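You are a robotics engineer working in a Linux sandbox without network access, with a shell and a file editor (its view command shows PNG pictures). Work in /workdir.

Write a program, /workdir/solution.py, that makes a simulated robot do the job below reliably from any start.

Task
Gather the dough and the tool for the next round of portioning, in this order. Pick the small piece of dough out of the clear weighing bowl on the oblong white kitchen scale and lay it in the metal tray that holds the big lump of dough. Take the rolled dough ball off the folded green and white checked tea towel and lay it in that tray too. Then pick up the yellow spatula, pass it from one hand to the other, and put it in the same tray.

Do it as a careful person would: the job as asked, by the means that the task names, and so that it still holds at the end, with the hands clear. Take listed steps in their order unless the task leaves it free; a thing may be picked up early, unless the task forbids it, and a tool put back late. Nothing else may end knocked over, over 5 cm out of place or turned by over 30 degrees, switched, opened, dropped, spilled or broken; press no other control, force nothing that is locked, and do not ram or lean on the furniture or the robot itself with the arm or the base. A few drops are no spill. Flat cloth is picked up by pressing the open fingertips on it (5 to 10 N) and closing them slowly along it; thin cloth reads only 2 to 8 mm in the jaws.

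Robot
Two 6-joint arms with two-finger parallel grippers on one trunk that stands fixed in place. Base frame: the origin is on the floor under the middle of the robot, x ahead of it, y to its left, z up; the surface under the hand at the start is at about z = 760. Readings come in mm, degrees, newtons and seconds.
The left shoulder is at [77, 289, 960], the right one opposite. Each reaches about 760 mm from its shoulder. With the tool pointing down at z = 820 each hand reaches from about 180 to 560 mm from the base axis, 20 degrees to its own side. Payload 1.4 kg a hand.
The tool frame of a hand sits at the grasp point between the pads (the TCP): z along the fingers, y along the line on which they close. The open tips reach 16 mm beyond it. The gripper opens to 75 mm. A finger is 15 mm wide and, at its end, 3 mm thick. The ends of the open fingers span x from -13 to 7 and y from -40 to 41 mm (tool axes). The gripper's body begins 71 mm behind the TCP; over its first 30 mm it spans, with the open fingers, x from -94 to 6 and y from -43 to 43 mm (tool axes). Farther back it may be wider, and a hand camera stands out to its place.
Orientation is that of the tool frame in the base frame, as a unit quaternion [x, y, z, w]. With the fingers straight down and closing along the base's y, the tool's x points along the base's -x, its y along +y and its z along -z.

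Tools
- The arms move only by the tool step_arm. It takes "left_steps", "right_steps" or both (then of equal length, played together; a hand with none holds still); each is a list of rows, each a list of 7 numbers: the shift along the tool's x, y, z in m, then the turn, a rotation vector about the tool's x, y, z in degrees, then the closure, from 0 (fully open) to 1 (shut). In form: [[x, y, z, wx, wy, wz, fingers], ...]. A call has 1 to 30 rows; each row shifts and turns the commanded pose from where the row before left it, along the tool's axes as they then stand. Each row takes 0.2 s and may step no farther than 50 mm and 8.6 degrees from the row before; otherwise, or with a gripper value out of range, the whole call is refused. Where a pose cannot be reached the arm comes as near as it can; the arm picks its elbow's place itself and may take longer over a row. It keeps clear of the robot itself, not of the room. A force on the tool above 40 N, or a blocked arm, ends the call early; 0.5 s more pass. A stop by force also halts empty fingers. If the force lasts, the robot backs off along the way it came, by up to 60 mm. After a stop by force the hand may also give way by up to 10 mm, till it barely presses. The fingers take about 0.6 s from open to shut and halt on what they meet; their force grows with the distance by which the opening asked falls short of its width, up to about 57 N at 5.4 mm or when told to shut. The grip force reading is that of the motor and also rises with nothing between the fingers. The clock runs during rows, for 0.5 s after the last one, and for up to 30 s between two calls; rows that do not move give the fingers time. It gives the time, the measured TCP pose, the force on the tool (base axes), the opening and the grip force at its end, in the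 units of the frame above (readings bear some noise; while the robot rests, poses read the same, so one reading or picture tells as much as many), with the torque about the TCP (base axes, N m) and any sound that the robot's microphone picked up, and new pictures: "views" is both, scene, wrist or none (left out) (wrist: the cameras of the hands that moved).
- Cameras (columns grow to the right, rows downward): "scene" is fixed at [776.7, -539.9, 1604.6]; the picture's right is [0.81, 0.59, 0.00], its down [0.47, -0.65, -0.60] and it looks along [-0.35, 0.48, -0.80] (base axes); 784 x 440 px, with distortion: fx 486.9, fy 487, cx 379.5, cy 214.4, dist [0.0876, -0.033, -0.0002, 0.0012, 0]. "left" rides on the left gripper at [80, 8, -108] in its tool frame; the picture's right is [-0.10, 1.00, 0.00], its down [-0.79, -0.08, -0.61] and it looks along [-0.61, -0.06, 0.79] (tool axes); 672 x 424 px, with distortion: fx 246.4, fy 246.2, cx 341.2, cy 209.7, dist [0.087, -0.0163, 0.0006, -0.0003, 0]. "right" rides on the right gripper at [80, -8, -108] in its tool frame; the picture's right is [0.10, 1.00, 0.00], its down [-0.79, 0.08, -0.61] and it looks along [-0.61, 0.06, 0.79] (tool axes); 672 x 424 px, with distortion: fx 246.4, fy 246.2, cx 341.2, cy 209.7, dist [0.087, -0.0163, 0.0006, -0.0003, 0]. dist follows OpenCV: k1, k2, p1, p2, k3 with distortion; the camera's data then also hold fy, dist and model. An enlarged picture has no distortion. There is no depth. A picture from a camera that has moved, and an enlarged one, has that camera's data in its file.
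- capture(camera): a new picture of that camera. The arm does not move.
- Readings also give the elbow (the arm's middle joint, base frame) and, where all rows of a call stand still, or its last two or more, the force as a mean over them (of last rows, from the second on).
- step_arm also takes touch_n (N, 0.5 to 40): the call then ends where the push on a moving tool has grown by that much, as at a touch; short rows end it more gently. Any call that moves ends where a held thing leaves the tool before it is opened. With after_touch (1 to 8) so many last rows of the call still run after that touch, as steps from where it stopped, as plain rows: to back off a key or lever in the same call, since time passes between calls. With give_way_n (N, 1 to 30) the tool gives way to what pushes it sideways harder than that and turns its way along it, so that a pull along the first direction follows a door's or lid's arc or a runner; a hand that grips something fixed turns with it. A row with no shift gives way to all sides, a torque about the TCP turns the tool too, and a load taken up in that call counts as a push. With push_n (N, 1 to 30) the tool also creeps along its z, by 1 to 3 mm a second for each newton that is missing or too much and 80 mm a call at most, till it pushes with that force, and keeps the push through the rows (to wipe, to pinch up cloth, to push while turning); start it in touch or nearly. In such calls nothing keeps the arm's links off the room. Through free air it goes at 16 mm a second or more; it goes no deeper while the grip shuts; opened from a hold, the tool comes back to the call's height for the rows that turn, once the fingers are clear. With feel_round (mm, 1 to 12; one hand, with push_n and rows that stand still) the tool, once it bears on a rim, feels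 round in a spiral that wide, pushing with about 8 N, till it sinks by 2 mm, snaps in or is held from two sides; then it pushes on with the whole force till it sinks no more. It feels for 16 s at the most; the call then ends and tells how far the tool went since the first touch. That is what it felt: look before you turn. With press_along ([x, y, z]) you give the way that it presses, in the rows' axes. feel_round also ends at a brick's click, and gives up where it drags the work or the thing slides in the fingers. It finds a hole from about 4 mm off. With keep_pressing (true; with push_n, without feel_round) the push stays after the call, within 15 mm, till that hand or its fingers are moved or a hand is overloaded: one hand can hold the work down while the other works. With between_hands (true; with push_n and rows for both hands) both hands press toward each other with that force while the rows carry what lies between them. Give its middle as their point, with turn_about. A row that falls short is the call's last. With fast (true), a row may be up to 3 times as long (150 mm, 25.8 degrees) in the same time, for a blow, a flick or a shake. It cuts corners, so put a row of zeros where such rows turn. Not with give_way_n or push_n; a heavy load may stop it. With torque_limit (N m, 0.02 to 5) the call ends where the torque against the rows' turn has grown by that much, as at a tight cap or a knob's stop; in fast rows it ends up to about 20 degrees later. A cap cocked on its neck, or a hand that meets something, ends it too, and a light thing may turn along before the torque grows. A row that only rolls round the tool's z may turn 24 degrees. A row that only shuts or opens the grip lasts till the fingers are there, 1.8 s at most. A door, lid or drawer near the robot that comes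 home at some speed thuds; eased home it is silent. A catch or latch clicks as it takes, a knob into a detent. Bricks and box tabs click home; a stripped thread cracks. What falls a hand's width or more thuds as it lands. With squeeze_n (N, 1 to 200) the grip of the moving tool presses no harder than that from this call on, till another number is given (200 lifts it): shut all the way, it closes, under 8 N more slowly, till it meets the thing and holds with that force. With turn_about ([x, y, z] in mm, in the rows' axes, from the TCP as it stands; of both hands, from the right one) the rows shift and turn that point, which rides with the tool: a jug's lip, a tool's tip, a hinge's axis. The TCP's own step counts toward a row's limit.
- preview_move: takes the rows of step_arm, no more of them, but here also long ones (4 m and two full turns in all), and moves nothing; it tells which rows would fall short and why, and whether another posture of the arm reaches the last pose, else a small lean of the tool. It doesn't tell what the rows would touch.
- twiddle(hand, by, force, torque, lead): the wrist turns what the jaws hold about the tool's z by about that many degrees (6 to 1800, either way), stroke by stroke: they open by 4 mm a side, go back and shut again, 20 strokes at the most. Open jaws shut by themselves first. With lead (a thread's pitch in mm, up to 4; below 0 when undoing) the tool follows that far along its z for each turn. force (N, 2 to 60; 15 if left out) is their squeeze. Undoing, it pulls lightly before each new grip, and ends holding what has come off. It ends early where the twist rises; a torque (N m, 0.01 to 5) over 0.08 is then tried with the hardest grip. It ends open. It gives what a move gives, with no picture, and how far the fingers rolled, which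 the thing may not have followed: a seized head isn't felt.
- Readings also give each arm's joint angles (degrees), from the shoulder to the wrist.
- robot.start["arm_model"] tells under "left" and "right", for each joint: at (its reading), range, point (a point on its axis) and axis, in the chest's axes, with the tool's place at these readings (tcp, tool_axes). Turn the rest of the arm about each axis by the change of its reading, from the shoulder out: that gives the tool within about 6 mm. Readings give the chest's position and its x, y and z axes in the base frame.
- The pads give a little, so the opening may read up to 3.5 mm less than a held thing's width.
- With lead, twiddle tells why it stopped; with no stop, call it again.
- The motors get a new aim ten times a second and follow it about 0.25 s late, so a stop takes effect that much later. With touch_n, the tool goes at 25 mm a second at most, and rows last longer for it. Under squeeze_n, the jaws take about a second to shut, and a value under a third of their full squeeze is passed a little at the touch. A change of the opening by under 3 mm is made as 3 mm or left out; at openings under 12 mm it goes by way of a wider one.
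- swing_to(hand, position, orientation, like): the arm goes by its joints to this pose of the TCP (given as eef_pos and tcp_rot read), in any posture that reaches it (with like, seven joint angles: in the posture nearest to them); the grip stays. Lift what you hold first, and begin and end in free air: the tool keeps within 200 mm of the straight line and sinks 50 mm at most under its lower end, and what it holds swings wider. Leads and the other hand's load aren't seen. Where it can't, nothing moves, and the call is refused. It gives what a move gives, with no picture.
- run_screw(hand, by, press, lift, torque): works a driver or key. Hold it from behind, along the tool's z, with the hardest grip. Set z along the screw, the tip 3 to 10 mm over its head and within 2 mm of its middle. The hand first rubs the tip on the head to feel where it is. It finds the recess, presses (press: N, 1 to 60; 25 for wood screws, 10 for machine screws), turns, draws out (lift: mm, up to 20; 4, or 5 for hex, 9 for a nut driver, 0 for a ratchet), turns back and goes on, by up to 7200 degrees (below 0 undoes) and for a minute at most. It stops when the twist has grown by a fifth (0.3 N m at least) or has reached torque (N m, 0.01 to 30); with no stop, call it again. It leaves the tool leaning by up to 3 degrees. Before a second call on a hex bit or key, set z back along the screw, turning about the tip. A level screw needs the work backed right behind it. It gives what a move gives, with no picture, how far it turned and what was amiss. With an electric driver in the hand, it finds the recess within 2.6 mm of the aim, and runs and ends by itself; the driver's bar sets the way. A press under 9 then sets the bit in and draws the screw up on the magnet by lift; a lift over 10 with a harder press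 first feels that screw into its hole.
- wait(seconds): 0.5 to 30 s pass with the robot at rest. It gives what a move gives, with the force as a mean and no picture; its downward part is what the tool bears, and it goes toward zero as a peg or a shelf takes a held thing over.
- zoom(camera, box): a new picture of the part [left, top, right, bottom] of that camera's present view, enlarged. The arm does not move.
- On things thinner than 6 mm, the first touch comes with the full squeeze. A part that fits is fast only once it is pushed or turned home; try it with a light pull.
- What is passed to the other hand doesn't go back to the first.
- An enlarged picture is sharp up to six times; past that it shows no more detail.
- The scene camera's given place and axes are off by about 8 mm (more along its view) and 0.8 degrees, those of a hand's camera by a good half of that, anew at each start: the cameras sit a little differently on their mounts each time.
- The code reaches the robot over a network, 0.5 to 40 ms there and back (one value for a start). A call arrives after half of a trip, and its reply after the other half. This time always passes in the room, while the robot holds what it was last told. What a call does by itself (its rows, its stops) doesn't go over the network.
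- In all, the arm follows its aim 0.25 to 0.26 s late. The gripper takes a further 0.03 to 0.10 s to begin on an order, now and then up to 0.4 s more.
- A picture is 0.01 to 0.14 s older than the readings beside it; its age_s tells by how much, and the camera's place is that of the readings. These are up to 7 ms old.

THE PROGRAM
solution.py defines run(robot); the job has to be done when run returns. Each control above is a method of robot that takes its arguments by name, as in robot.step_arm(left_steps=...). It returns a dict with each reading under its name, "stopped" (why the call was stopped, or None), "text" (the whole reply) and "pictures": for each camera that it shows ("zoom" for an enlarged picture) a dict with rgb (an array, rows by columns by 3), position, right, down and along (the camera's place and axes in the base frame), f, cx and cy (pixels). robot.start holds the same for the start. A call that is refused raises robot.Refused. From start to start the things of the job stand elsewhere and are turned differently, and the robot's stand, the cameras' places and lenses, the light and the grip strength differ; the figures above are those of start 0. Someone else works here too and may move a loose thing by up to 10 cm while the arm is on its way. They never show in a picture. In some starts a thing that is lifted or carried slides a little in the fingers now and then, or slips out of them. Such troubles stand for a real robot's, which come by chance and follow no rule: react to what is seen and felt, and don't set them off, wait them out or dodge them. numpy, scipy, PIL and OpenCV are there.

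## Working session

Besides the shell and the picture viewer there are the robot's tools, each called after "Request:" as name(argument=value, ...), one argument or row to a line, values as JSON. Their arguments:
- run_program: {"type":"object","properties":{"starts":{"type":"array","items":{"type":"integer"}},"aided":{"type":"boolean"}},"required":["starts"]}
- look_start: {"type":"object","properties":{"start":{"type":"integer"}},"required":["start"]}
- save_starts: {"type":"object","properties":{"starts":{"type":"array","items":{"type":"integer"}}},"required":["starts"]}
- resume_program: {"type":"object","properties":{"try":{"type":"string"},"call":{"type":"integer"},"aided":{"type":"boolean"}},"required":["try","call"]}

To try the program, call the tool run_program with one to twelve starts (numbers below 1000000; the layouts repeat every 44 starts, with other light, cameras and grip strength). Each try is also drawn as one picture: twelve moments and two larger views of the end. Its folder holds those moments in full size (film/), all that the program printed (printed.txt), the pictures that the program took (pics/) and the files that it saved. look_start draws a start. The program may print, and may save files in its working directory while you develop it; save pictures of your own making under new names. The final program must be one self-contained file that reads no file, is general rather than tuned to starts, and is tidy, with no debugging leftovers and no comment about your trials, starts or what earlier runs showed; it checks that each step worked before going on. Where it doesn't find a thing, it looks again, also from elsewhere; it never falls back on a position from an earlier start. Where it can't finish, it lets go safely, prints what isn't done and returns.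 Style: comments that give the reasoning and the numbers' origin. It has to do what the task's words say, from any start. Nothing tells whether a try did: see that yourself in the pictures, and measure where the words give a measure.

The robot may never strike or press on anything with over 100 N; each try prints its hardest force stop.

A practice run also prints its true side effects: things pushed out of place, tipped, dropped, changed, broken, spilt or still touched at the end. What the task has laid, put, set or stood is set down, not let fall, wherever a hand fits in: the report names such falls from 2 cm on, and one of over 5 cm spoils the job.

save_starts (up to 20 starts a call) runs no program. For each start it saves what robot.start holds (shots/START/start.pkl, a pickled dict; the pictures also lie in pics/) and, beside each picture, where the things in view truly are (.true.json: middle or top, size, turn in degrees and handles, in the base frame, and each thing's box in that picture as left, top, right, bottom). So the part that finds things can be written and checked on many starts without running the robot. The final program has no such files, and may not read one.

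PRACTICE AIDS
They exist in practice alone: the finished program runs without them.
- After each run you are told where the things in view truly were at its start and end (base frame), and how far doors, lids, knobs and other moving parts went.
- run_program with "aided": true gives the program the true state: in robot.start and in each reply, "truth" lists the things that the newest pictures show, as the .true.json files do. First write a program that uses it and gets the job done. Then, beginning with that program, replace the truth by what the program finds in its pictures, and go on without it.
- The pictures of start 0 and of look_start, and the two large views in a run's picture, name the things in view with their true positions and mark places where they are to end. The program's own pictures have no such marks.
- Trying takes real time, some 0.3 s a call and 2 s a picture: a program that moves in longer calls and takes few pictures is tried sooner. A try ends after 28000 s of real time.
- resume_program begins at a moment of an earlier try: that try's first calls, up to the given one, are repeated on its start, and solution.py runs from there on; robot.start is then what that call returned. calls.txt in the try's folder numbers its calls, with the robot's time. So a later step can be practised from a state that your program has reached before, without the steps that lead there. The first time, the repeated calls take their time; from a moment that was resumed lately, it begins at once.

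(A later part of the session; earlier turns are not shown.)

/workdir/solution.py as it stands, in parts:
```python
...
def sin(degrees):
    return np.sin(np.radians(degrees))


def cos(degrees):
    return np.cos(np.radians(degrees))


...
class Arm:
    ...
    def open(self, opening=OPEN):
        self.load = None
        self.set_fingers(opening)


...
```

```bash
cd /workdir; cat /tmp/cal3.txt | cut -c1-200; grep -n "^TRAY = " solution.py; ls runs/071_start4024/film; python - <<'E'
import numpy as np
D={4024:((608,-81,-86),(598,-171),(581,-63),(524,-85,92)),4047:((408,-523,-131),(337,-559),(449,-407),(338,-460,49)),
4101:((608,-131,-86),(606,-219),(506,-96),(549,-136,-104)),4133:((608,-81,-86),(590,-156),(511,-132),(533,-46,-71)),
4170:((443,-487,-131),(372,-542),(460,-624),(371,-445,48)),4203:((608,-131,-86),(512,-102),(605,-203),(560,-127,93)),
4241:((708,-81,-86),(699,-164),(666,-77),(614,-76,94)),4277:((608,-131,-86),(604,-220),(507,-117),(556,-113,-89)),
4302:((444,-487,-131),(320,-496),(342,-454),(402,-465,59)),4359:((608,-81,-86),(600,-172),(566,-66),(524,-106,-89)),
4388:((558,372,-41),(542,248),(459,393),(544,315,166)),4420:((608,-81,-86),(587,-162),(564,-85),(515,-72,92))}
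for s,(t,p,b,sp) in D.items():
    a=np.radians(t[2]); R=np.array([[np.cos(a),np.sin(a)],[-np.sin(a),np.cos(a)]]); f=lambda x:(R@(np.array(x[:2])-t[:2])).round()
    d=91*np.array([np.cos(np.radians(sp[2])),np.sin(np.radians(sp[2]))])
    print(s,'piece',f(p),'ball',f(b),'spatula ends',f(sp[:2]+d),f(sp[:2]-d))
E
python - <<'E'
from PIL import Image, ImageDraw
import glob
runs=sorted(glob.glob('/workdir/runs/071_*'))
m=Image.new('RGB',(660*3,370*4))
for i,r in enumerate(runs):
    f=sorted(glob.glob(r+'/pics/*_scene.png'))[-1]
    im=Image.open(f).convert('RGB').resize((660,370)); ImageDraw.Draw(im).text((5,5),r[-4:]+' '+f[-13:],fill='red')
    m.paste(im,((i%3)*660,(i//3)*370))
m.save('/workdir/dev/m2.png')
E
```

```text
28 [0.51640347 0.66085115 0.80723509 1.82791902]
040_start83 L39  l d1.2 [7, 6, 5, 4, 12, 7]->[7, 6, 5, 4, 12, 7] doubt 0.81->0.80 | r d1.8 [13, 9, 10, 4]->[13, 9, 10, 4] doubt 0.89->0.87 | scene 14->25
058_start288 L24  l d0.7 [26, 20, 18, 12]->[26, 20, 18, 12] doubt 0.93->0.93 | r d1.1 [21, 20, 21, 15]->[21, 20, 21, 15] doubt 0.92->0.92 | scene 37->37
054_start285 L21  l d0.9 [23, 16, 18, 13]->[23, 17, 18, 13] doubt 0.84->0.83 | r d0.8 [15, 17, 16, 15]->[15, 17, 16, 15] doubt 0.86->0.86 | scene 24->24
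048_start78 L34  l d0.8 [0, 7, 4, 3, 9, 5, 13]->[0, 7, 4, 3, 9, 5, 13] doubt 0.99->0.99 | r d0.3 [21, 14, 16, 11]->[21, 14, 16, 11] doubt 0.99->0.99 | scene 15->15
055_start294 L30  l d0.5 [22, 22, 18, 12]->[22, 22, 18, 12] doubt 0.90->0.90 | r d0.7 [20, 19, 16, 12]->[20, 19, 16, 12] doubt 0.90->0.90 | scene 23->23
058_start300 L36  l d0.6 [28, 17, 19, 16]->[28, 17, 19, 16] doubt 0.92->0.92 | r d0.7 [23, 20, 18, 21]->[23, 20, 18, 21] doubt 0.92->0.92 | scene 24->24
043_start36 L36  l d0.7 [25, 14, 18, 16]->[25, 14, 18, 16] doubt 0.98->0.98 | r d0.5 [22, 15, 17, 14]->[22, 15, 17, 14] doubt 0.93->0.93 | scene 20->20
054_start276 L12  l d0.7 [22, 23, 19, 10]->[22, 22, 19, 10] doubt 0.93->0.93 | r d0.2 [20, 18, 15, 15]->[20, 18, 15, 15] doubt 0.98->0.98 | scene 43->43
047_start92 L4  l d0.5 [21, 16, 18, 14]->[21, 16, 18, 14] doubt 0.95->0.95 | r d0.7 [14, 16, 15, 14]->[14, 16, 15, 14] doubt 0.89->0.89 | scene 30->30
047_start65 L21  l d0.6 [26, 14, 17, 16]->[26, 14, 17, 16] doubt 0.89->0.89 | r d0.5 [17, 16, 18, 14]->[17, 16, 18, 14] doubt 0.90->0.90 | scene 24->24
054_start282 L18  l d0.6 [33, 23, 21, 14]->[33, 23, 21, 14] doubt 0.89->0.89 | r d0.5 [23, 20, 13, 13]->[23, 20, 13, 13] doubt 0.95->0.95 | scene 23->23
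040_start26 L26  l d0.5 [32, 18, 18, 22]->[32, 18, 18, 22] doubt 0.90->0.90 | r d0.6 [24, 20, 20, 17]->[24, 20, 20, 17] doubt 0.92->0.92 | scene 31->32
043_start32 L32  l d0.6 [35, 33, 15, 15]->[35, 33, 15, 15] doubt 0.89->0.88 | r d0.3 [16, 19, 13, 13]->[16, 19, 13, 13] doubt 0.91->0.91 | scene 22->22
058_start324 L16  l d0.1 [7, 0, 0, 3, 9, 4, 9]->[7, 0, 0, 3, 8, 4, 9] doubt 1.02->1.02 | r d0.5 [19, 12, 15, 10]->[19, 12, 15, 10] doubt 0.95->0.94 | scene 19->19
747:TRAY = Rim(144.0, 144.0, 30, TABLE + 27)
00_0s.png
01_24s.png
02_42s.png
03_78s.png
04_105s.png
05_122s.png
06_154s.png
07_182s.png
08_211s.png
09_266s.png
10_303s.png
11_330s.png
4024 piece [ 89. -16.] ball [-20. -26.] spatula ends [-93. -81.] [ 89. -87.]
4047 piece [ 74. -30.] ball [-114.  -45.] spatula ends [-93. -94.] [ 89. -94.]
4101 piece [88. -8.] ball [-42. -99.] spatula ends [ 87. -87.] [-86. -31.]
4133 piece [ 74. -23.] ball [  44. -100.] spatula ends [ 48. -49.] [-128.  -96.]
4170 piece [ 88. -18.] ball [ 92. 103.] spatula ends [-75. -80.] [107. -83.]
4203 piece [-36. -94.] ball [72. -8.] spatula ends [-98. -46.] [ 84. -49.]
4241 piece [ 82. -15.] ball [ -7. -42.] spatula ends [-103.  -93.] [ 79. -93.]
4277 piece [ 89. -10.] ball [ -21. -100.] spatula ends [ 69. -55.] [-112.  -46.]
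4302 piece [ 88. -88.] ball [ 42. -99.] spatula ends [-79. -62.] [101. -30.]
4359 piece [ 90. -14.] ball [-18. -41.] spatula ends [110. -90.] [-72. -81.]
4388 piece [  69. -104.] ball [-88. -49.] spatula ends [-54. -94.] [108. -11.]
4420 piece [ 79. -27.] ball [  1. -44.] spatula ends [-106.  -89.] [ 75. -95.]
```

View /workdir/dev/m2.png

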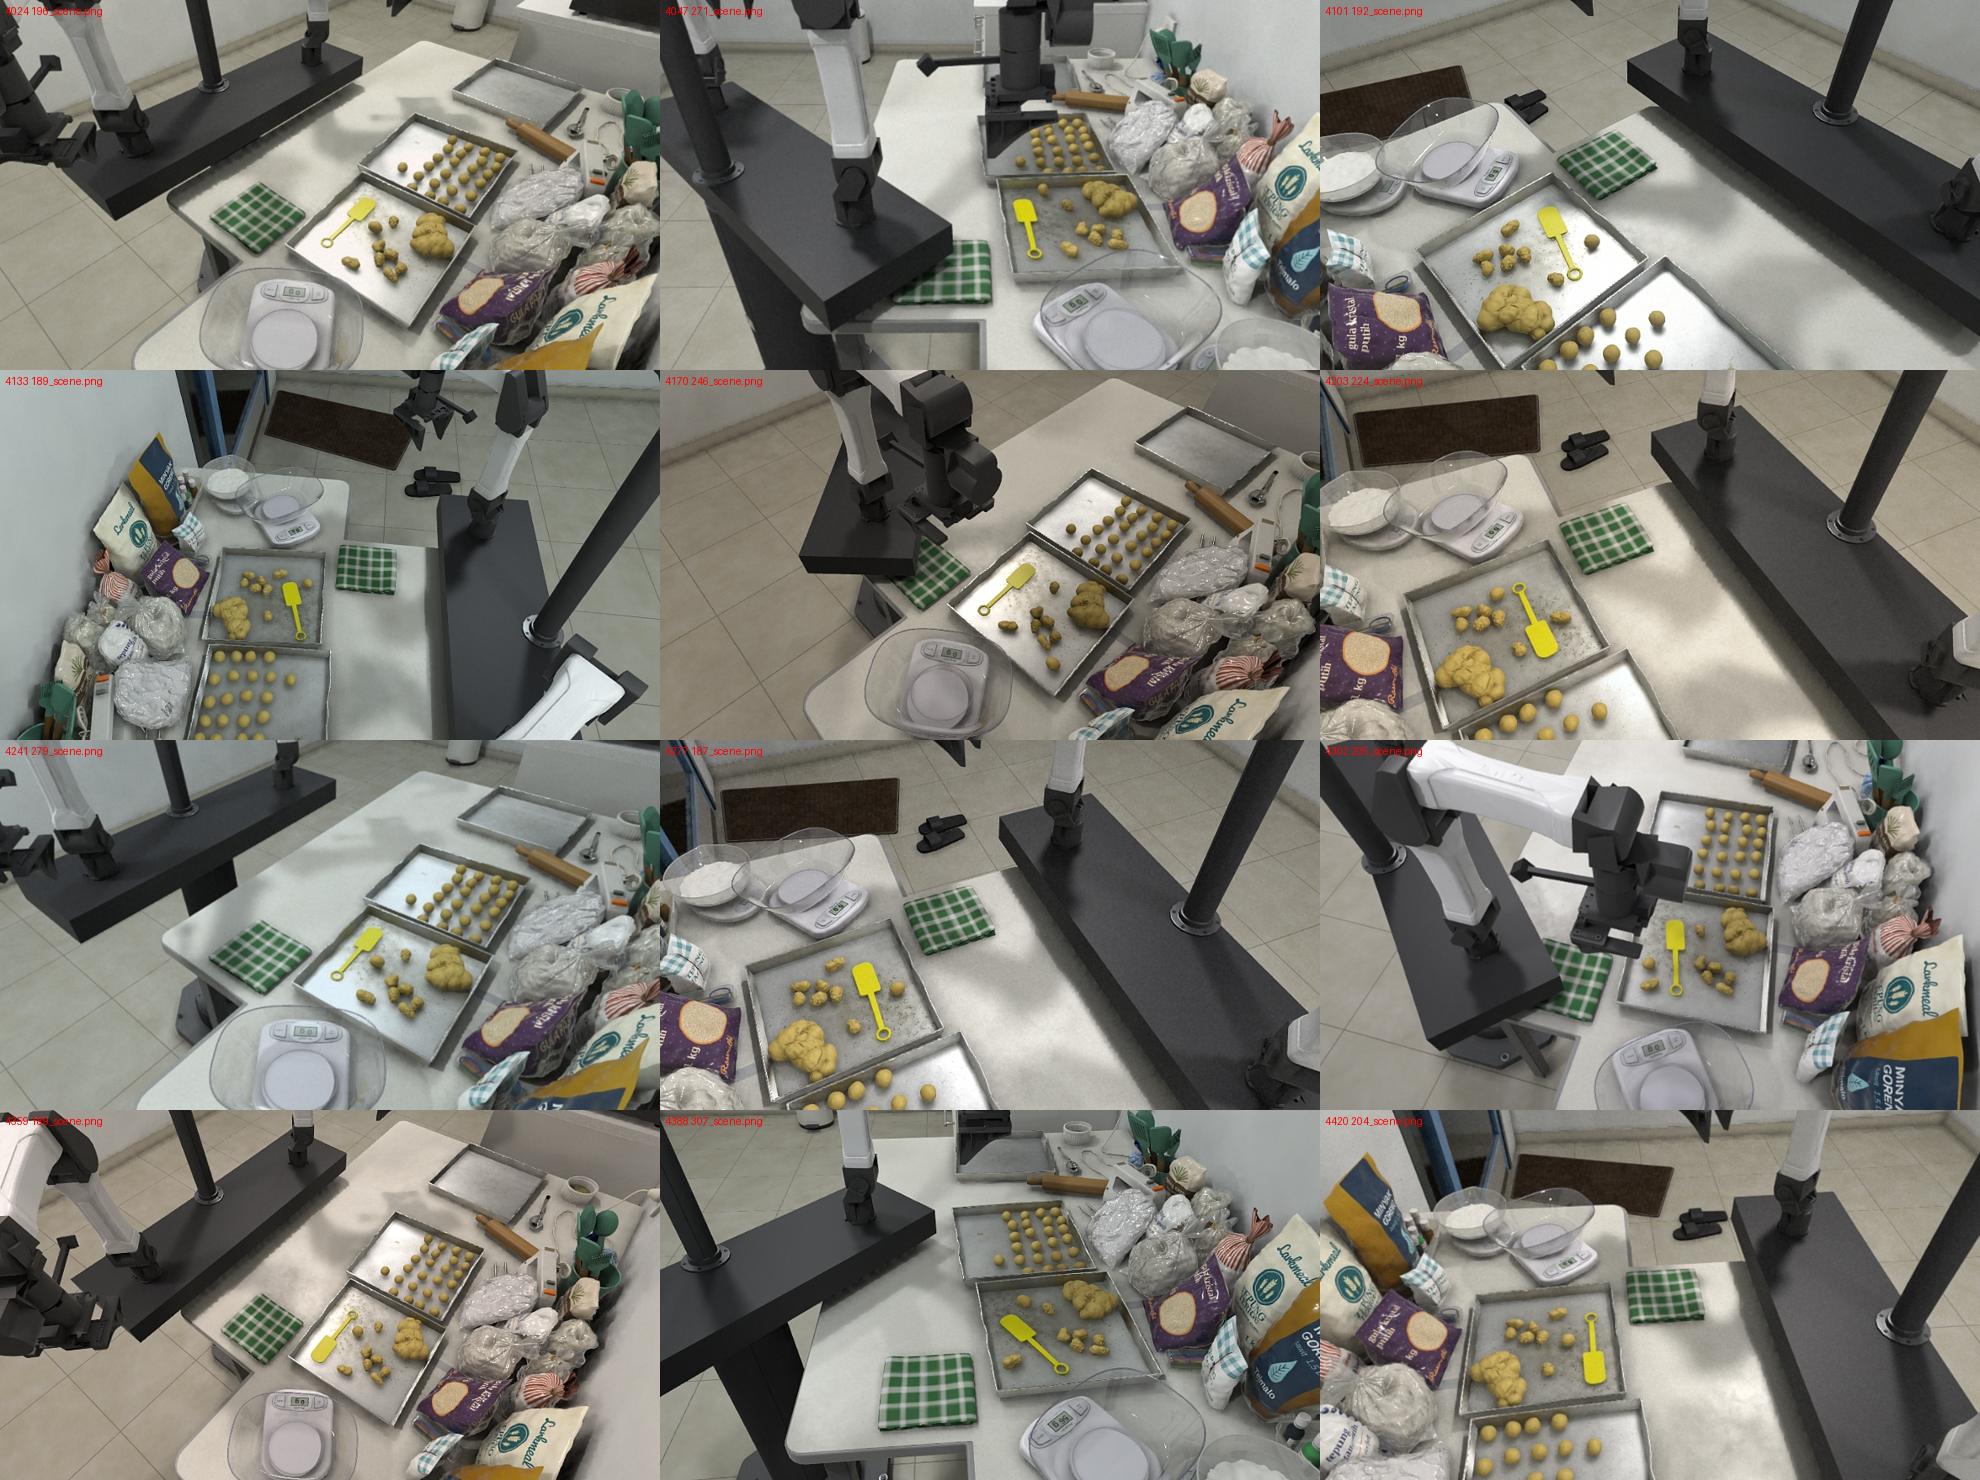

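View /workdir/runs/071_start4170/film.png

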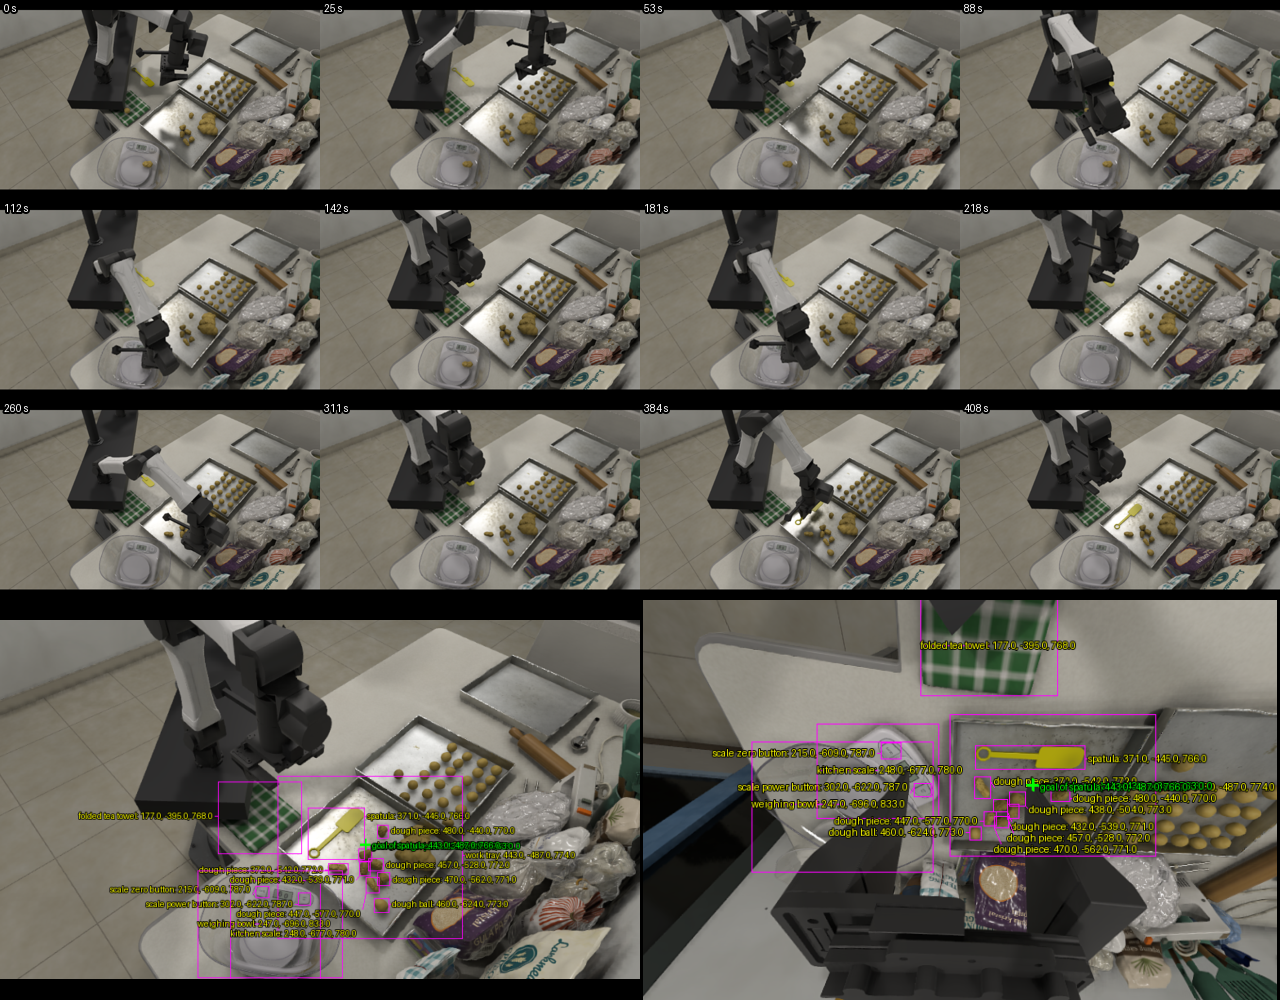

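```bash
cd /workdir; cmp solution.py final_v4.py && cmp solution.py runs/071_start4420/solution.py && echo same; grep -n -i -E "open\(['\"]|pickle|truth|debug|TODO|trial|start [0-9]|imwrite|\.save\(" solution.py; grep -n "print(" solution.py; python -m pyflakes solution.py 2>&1 | head; cat runs/071_*/printed.txt | sort | uniq -c; grep -n "def hand_over" -A62 solution.py | head -90; sed -n '/^def run/,$p' solution.py
```

```text
same
1800:                print(f"{self.name}: it doesn't lie in the tray")
1802:                print(f"{self.name}: {trouble}")
1947:                print(f"the bowl: {trouble}")
2387:        print(f"Stopped: {trouble}. Still to be put in the tray: {left}.")
2392:            print(f"Not tidied up: {trouble}.")
python3.13: No module named pyflakes
      1 the dough ball: it isn't in the left hand any more
      2 the dough ball: the right arm was stopped in row 4 (right hand): the held thing left the tool; the commanded pose is now the measured one
      1 the piece of dough: it isn't in the right hand any more
      1 the piece of dough: the right arm was stopped in row 3 (right hand): the held thing left the tool; the commanded pose is now the measured one
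      2 the spatula: it has been moved
2329:    def hand_over(self):
2330-        bench, giver, taker = self.bench, self.arm, self.bench.other(self.arm)
2331-        _, _, taking, meeting = plan_pass(self.room, spatula_beds(self.room, bench.tray),
2332-                                          [(0.0, giver, taker, self.grip)])
2333-        bench.move(giver, chained(meeting, self.grip))
2334-        self.check_grip()
2335-        taker.open(HANDLE_OPENING)
2336-        travel(taker, self.room, chained(self.pose, backed(taking, STANDOFF)))
2337-        # Only the taker's own camera tells where the handle is from that hand's point of view.
2338-        pose = self.pose
2339-        for distance in (28, 16):
2340-            pose = follow_spatula(bench.eyes.take(taker.hand), pose, self.HELD)
2341-            if pose is None:
2342-                raise Trouble(f"the {taker.hand} hand doesn't see it")
2343-            taker.settle(chained(pose, backed(taking, distance)), within=3)
2344-        taker.settle(chained(pose, taking))
2345-        if not self.clamps(taker):
2346-            raise Trouble(f"the {taker.hand} fingers missed the handle")
2347-        giver.open(HANDLE_OPENING)
2348-        self.hold(taker, chained(undone(pose), taker.pose))
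2349-        self.passed = True
2350-        giver.go(backed(giver.pose, STANDOFF), pace=15)
2351-        bench.park(giver)
2352-        self.check_grip()
2353-
2354-    def plan_place(self, tray):
2355-        return plan_spatula_place(self.arm, self.room, spatula_beds(self.room, tray), self.grip)
2356-
2357-    def lay_down(self):
2358-        if not self.passed:
2359-            self.hand_over()
2360-        self.put_in_tray()
2361-        self.find()
2362-
2363-    def in_tray(self):
2364-        return self.passed and self.bench.tray.holds(placed(self.lying, SPATULA)).all()
2365-
2366-
2367-def find_things(bench):
2368-    """The bowl, and the piece, the ball and the spatula, from a survey of the table."""
2369-    bench.survey()
2370-    lie, place = bench.search("the bowl with the piece of dough", bench.find_bowl)
2371-    bowl = Bowl(bench, lie)
2372-    spatula = Spatula(bench, bench.find_spatula())
2373-    piece = Dough(bench, "the piece of dough", place, bowl, spatula)
2374-    ball = Dough(bench, "the dough ball", bench.search("the ball", bench.find_ball), bowl, spatula)
2375-    piece.rivals, ball.rivals = [ball], [piece]
2376-    return bowl, (piece, ball, spatula)
2377-
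2378-
2379-def run(robot):
2380-    bench, bowl, things = Bench(robot), None, ()
2381-    try:
2382-        bowl, things = find_things(bench)
2383-        for thing in things:
2384-            thing.deliver()
2385-    except (Trouble, robot.Refused) as trouble:
2386-        left = ", ".join(thing.name for thing in things if not thing.done) or "everything"
2387-        print(f"Stopped: {trouble}. Still to be put in the tray: {left}.")
2388-    for step in [bench.withdraw] + ([bowl.put_back, bench.withdraw] if bowl else []):
2389-        try:
2390-            step()
2391-        except (Trouble, robot.Refused) as trouble:
def run(robot):
    bench, bowl, things = Bench(robot), None, ()
    try:
        bowl, things = find_things(bench)
        for thing in things:
            thing.deliver()
    except (Trouble, robot.Refused) as trouble:
        left = ", ".join(thing.name for thing in things if not thing.done) or "everything"
        print(f"Stopped: {trouble}. Still to be put in the tray: {left}.")
    for step in [bench.withdraw] + ([bowl.put_back, bench.withdraw] if bowl else []):
        try:
            step()
        except (Trouble, robot.Refused) as trouble:
            print(f"Not tidied up: {trouble}.")
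```

```bash
cd /workdir; for r in runs/071_*; do echo $r $(ls $r/pics/*.png | sed 's/.*\///; s/_\(.\).*/\1/' | tail -16 | tr '\n' ' '); done
```

```text
runs/071_start4024 120s 122r 130r 133s 137l 141l 144l 151l 157l 161r 165r 177r 181s 184r 195s 196s
runs/071_start4047 187r 194r 197s 202l 205l 209l 217l 225l 231r 234r 245r 250s 253r 263s 266r 271s
runs/071_start4101 112s 114r 122r 125s 130l 133l 136l 145l 152l 157r 160r 172r 177s 180r 191s 192s
runs/071_start4133 112s 114r 122r 125s 130r 133r 136r 143r 149r 153l 157l 169l 175s 178l 188s 189s
runs/071_start4170 167r 174r 177s 181l 186l 189l 192l 201l 208l 213r 217r 229r 232s 235r 245s 246s
runs/071_start4203 145s 149l 153l 158s 163l 167l 170l 179l 186l 191r 194r 207r 211s 214r 223s 224s
runs/071_start4241 194l 200l 205l 210r 214r 225r 228s 231r 243s 244s 250s 257s 264s 269s 273s 279s
runs/071_start4277 111s 113r 121r 124s 129l 132l 135l 142l 149l 154r 157r 169r 174s 177r 186s 187s
runs/071_start4302 125s 127r 135r 137s 143l 146l 149l 158l 165l 171r 174r 186r 191s 194r 204s 205s
runs/071_start4359 110s 112r 120r 123s 129l 132l 135l 142l 148l 153r 156r 171r 174s 177r 188s 189s
runs/071_start4388 223r 229r 236r 240l 243l 255l 260s 263l 271s 272s 277s 283s 290s 295s 301s 307s
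runs/071_start4420 131l 135l 138l 144s 148l 152l 155l 162l 168l 172r 175r 188r 191s 194r 203s 204s
```

```bash
cd /workdir; python - <<'E'
from PIL import Image, ImageDraw
P={4024:'165_right',4047:'234_right',4101:'160_right',4133:'157_left',4170:'217_right',4203:'194_right',4241:'214_right',4277:'157_right',4302:'174_right',4359:'156_right',4388:'243_left',4420:'175_right'}
Q={4024:'177',4047:'245',4101:'172',4133:'169',4170:'229',4203:'207',4241:'225',4277:'169',4302:'186',4359:'171',4388:'255',4420:'188'}
W,H=330,208
m=Image.new('RGB',(W*6,H*4))
for i,(s,n) in enumerate(P.items()):
    for j,f in enumerate((n,Q[s]+n[3:])):
        im=Image.open(f'runs/071_start{s}/pics/{f}.png').convert('RGB').resize((W,H)); ImageDraw.Draw(im).text((4,4),f'{s} {f}',fill='red')
        m.paste(im,(((2*i+j)%6)*W,((2*i+j)//6)*H))
m.save('dev/m2.png')
E
```

```text
(no output)
```

View /workdir/dev/m2.png

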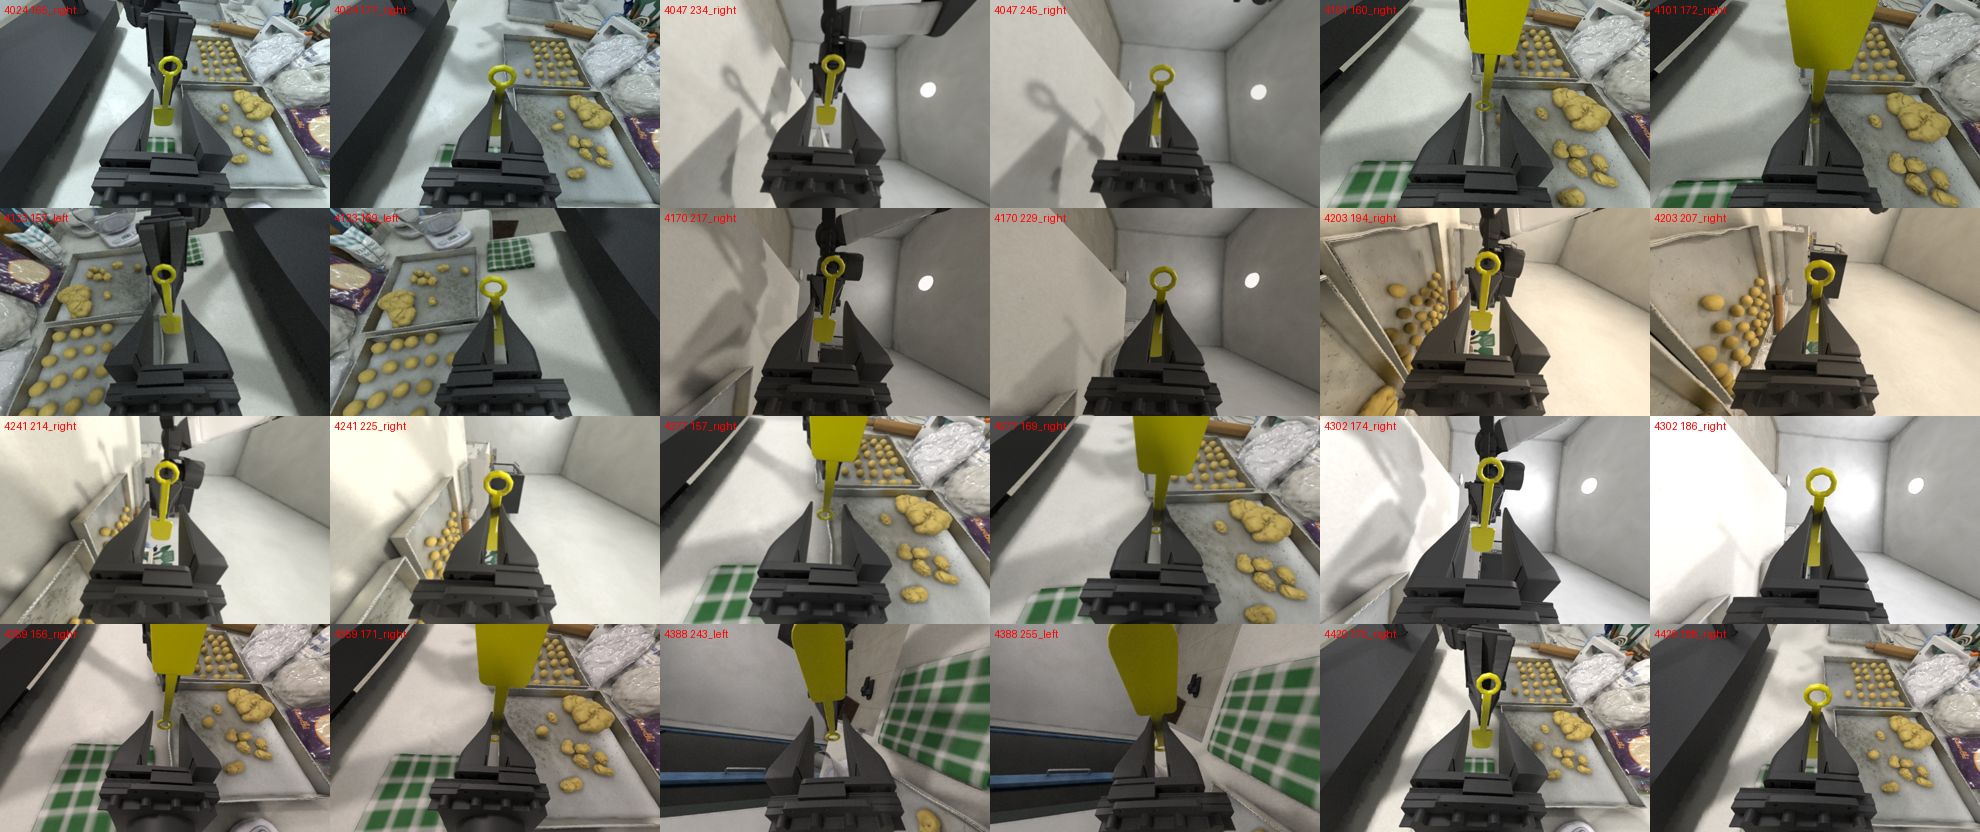

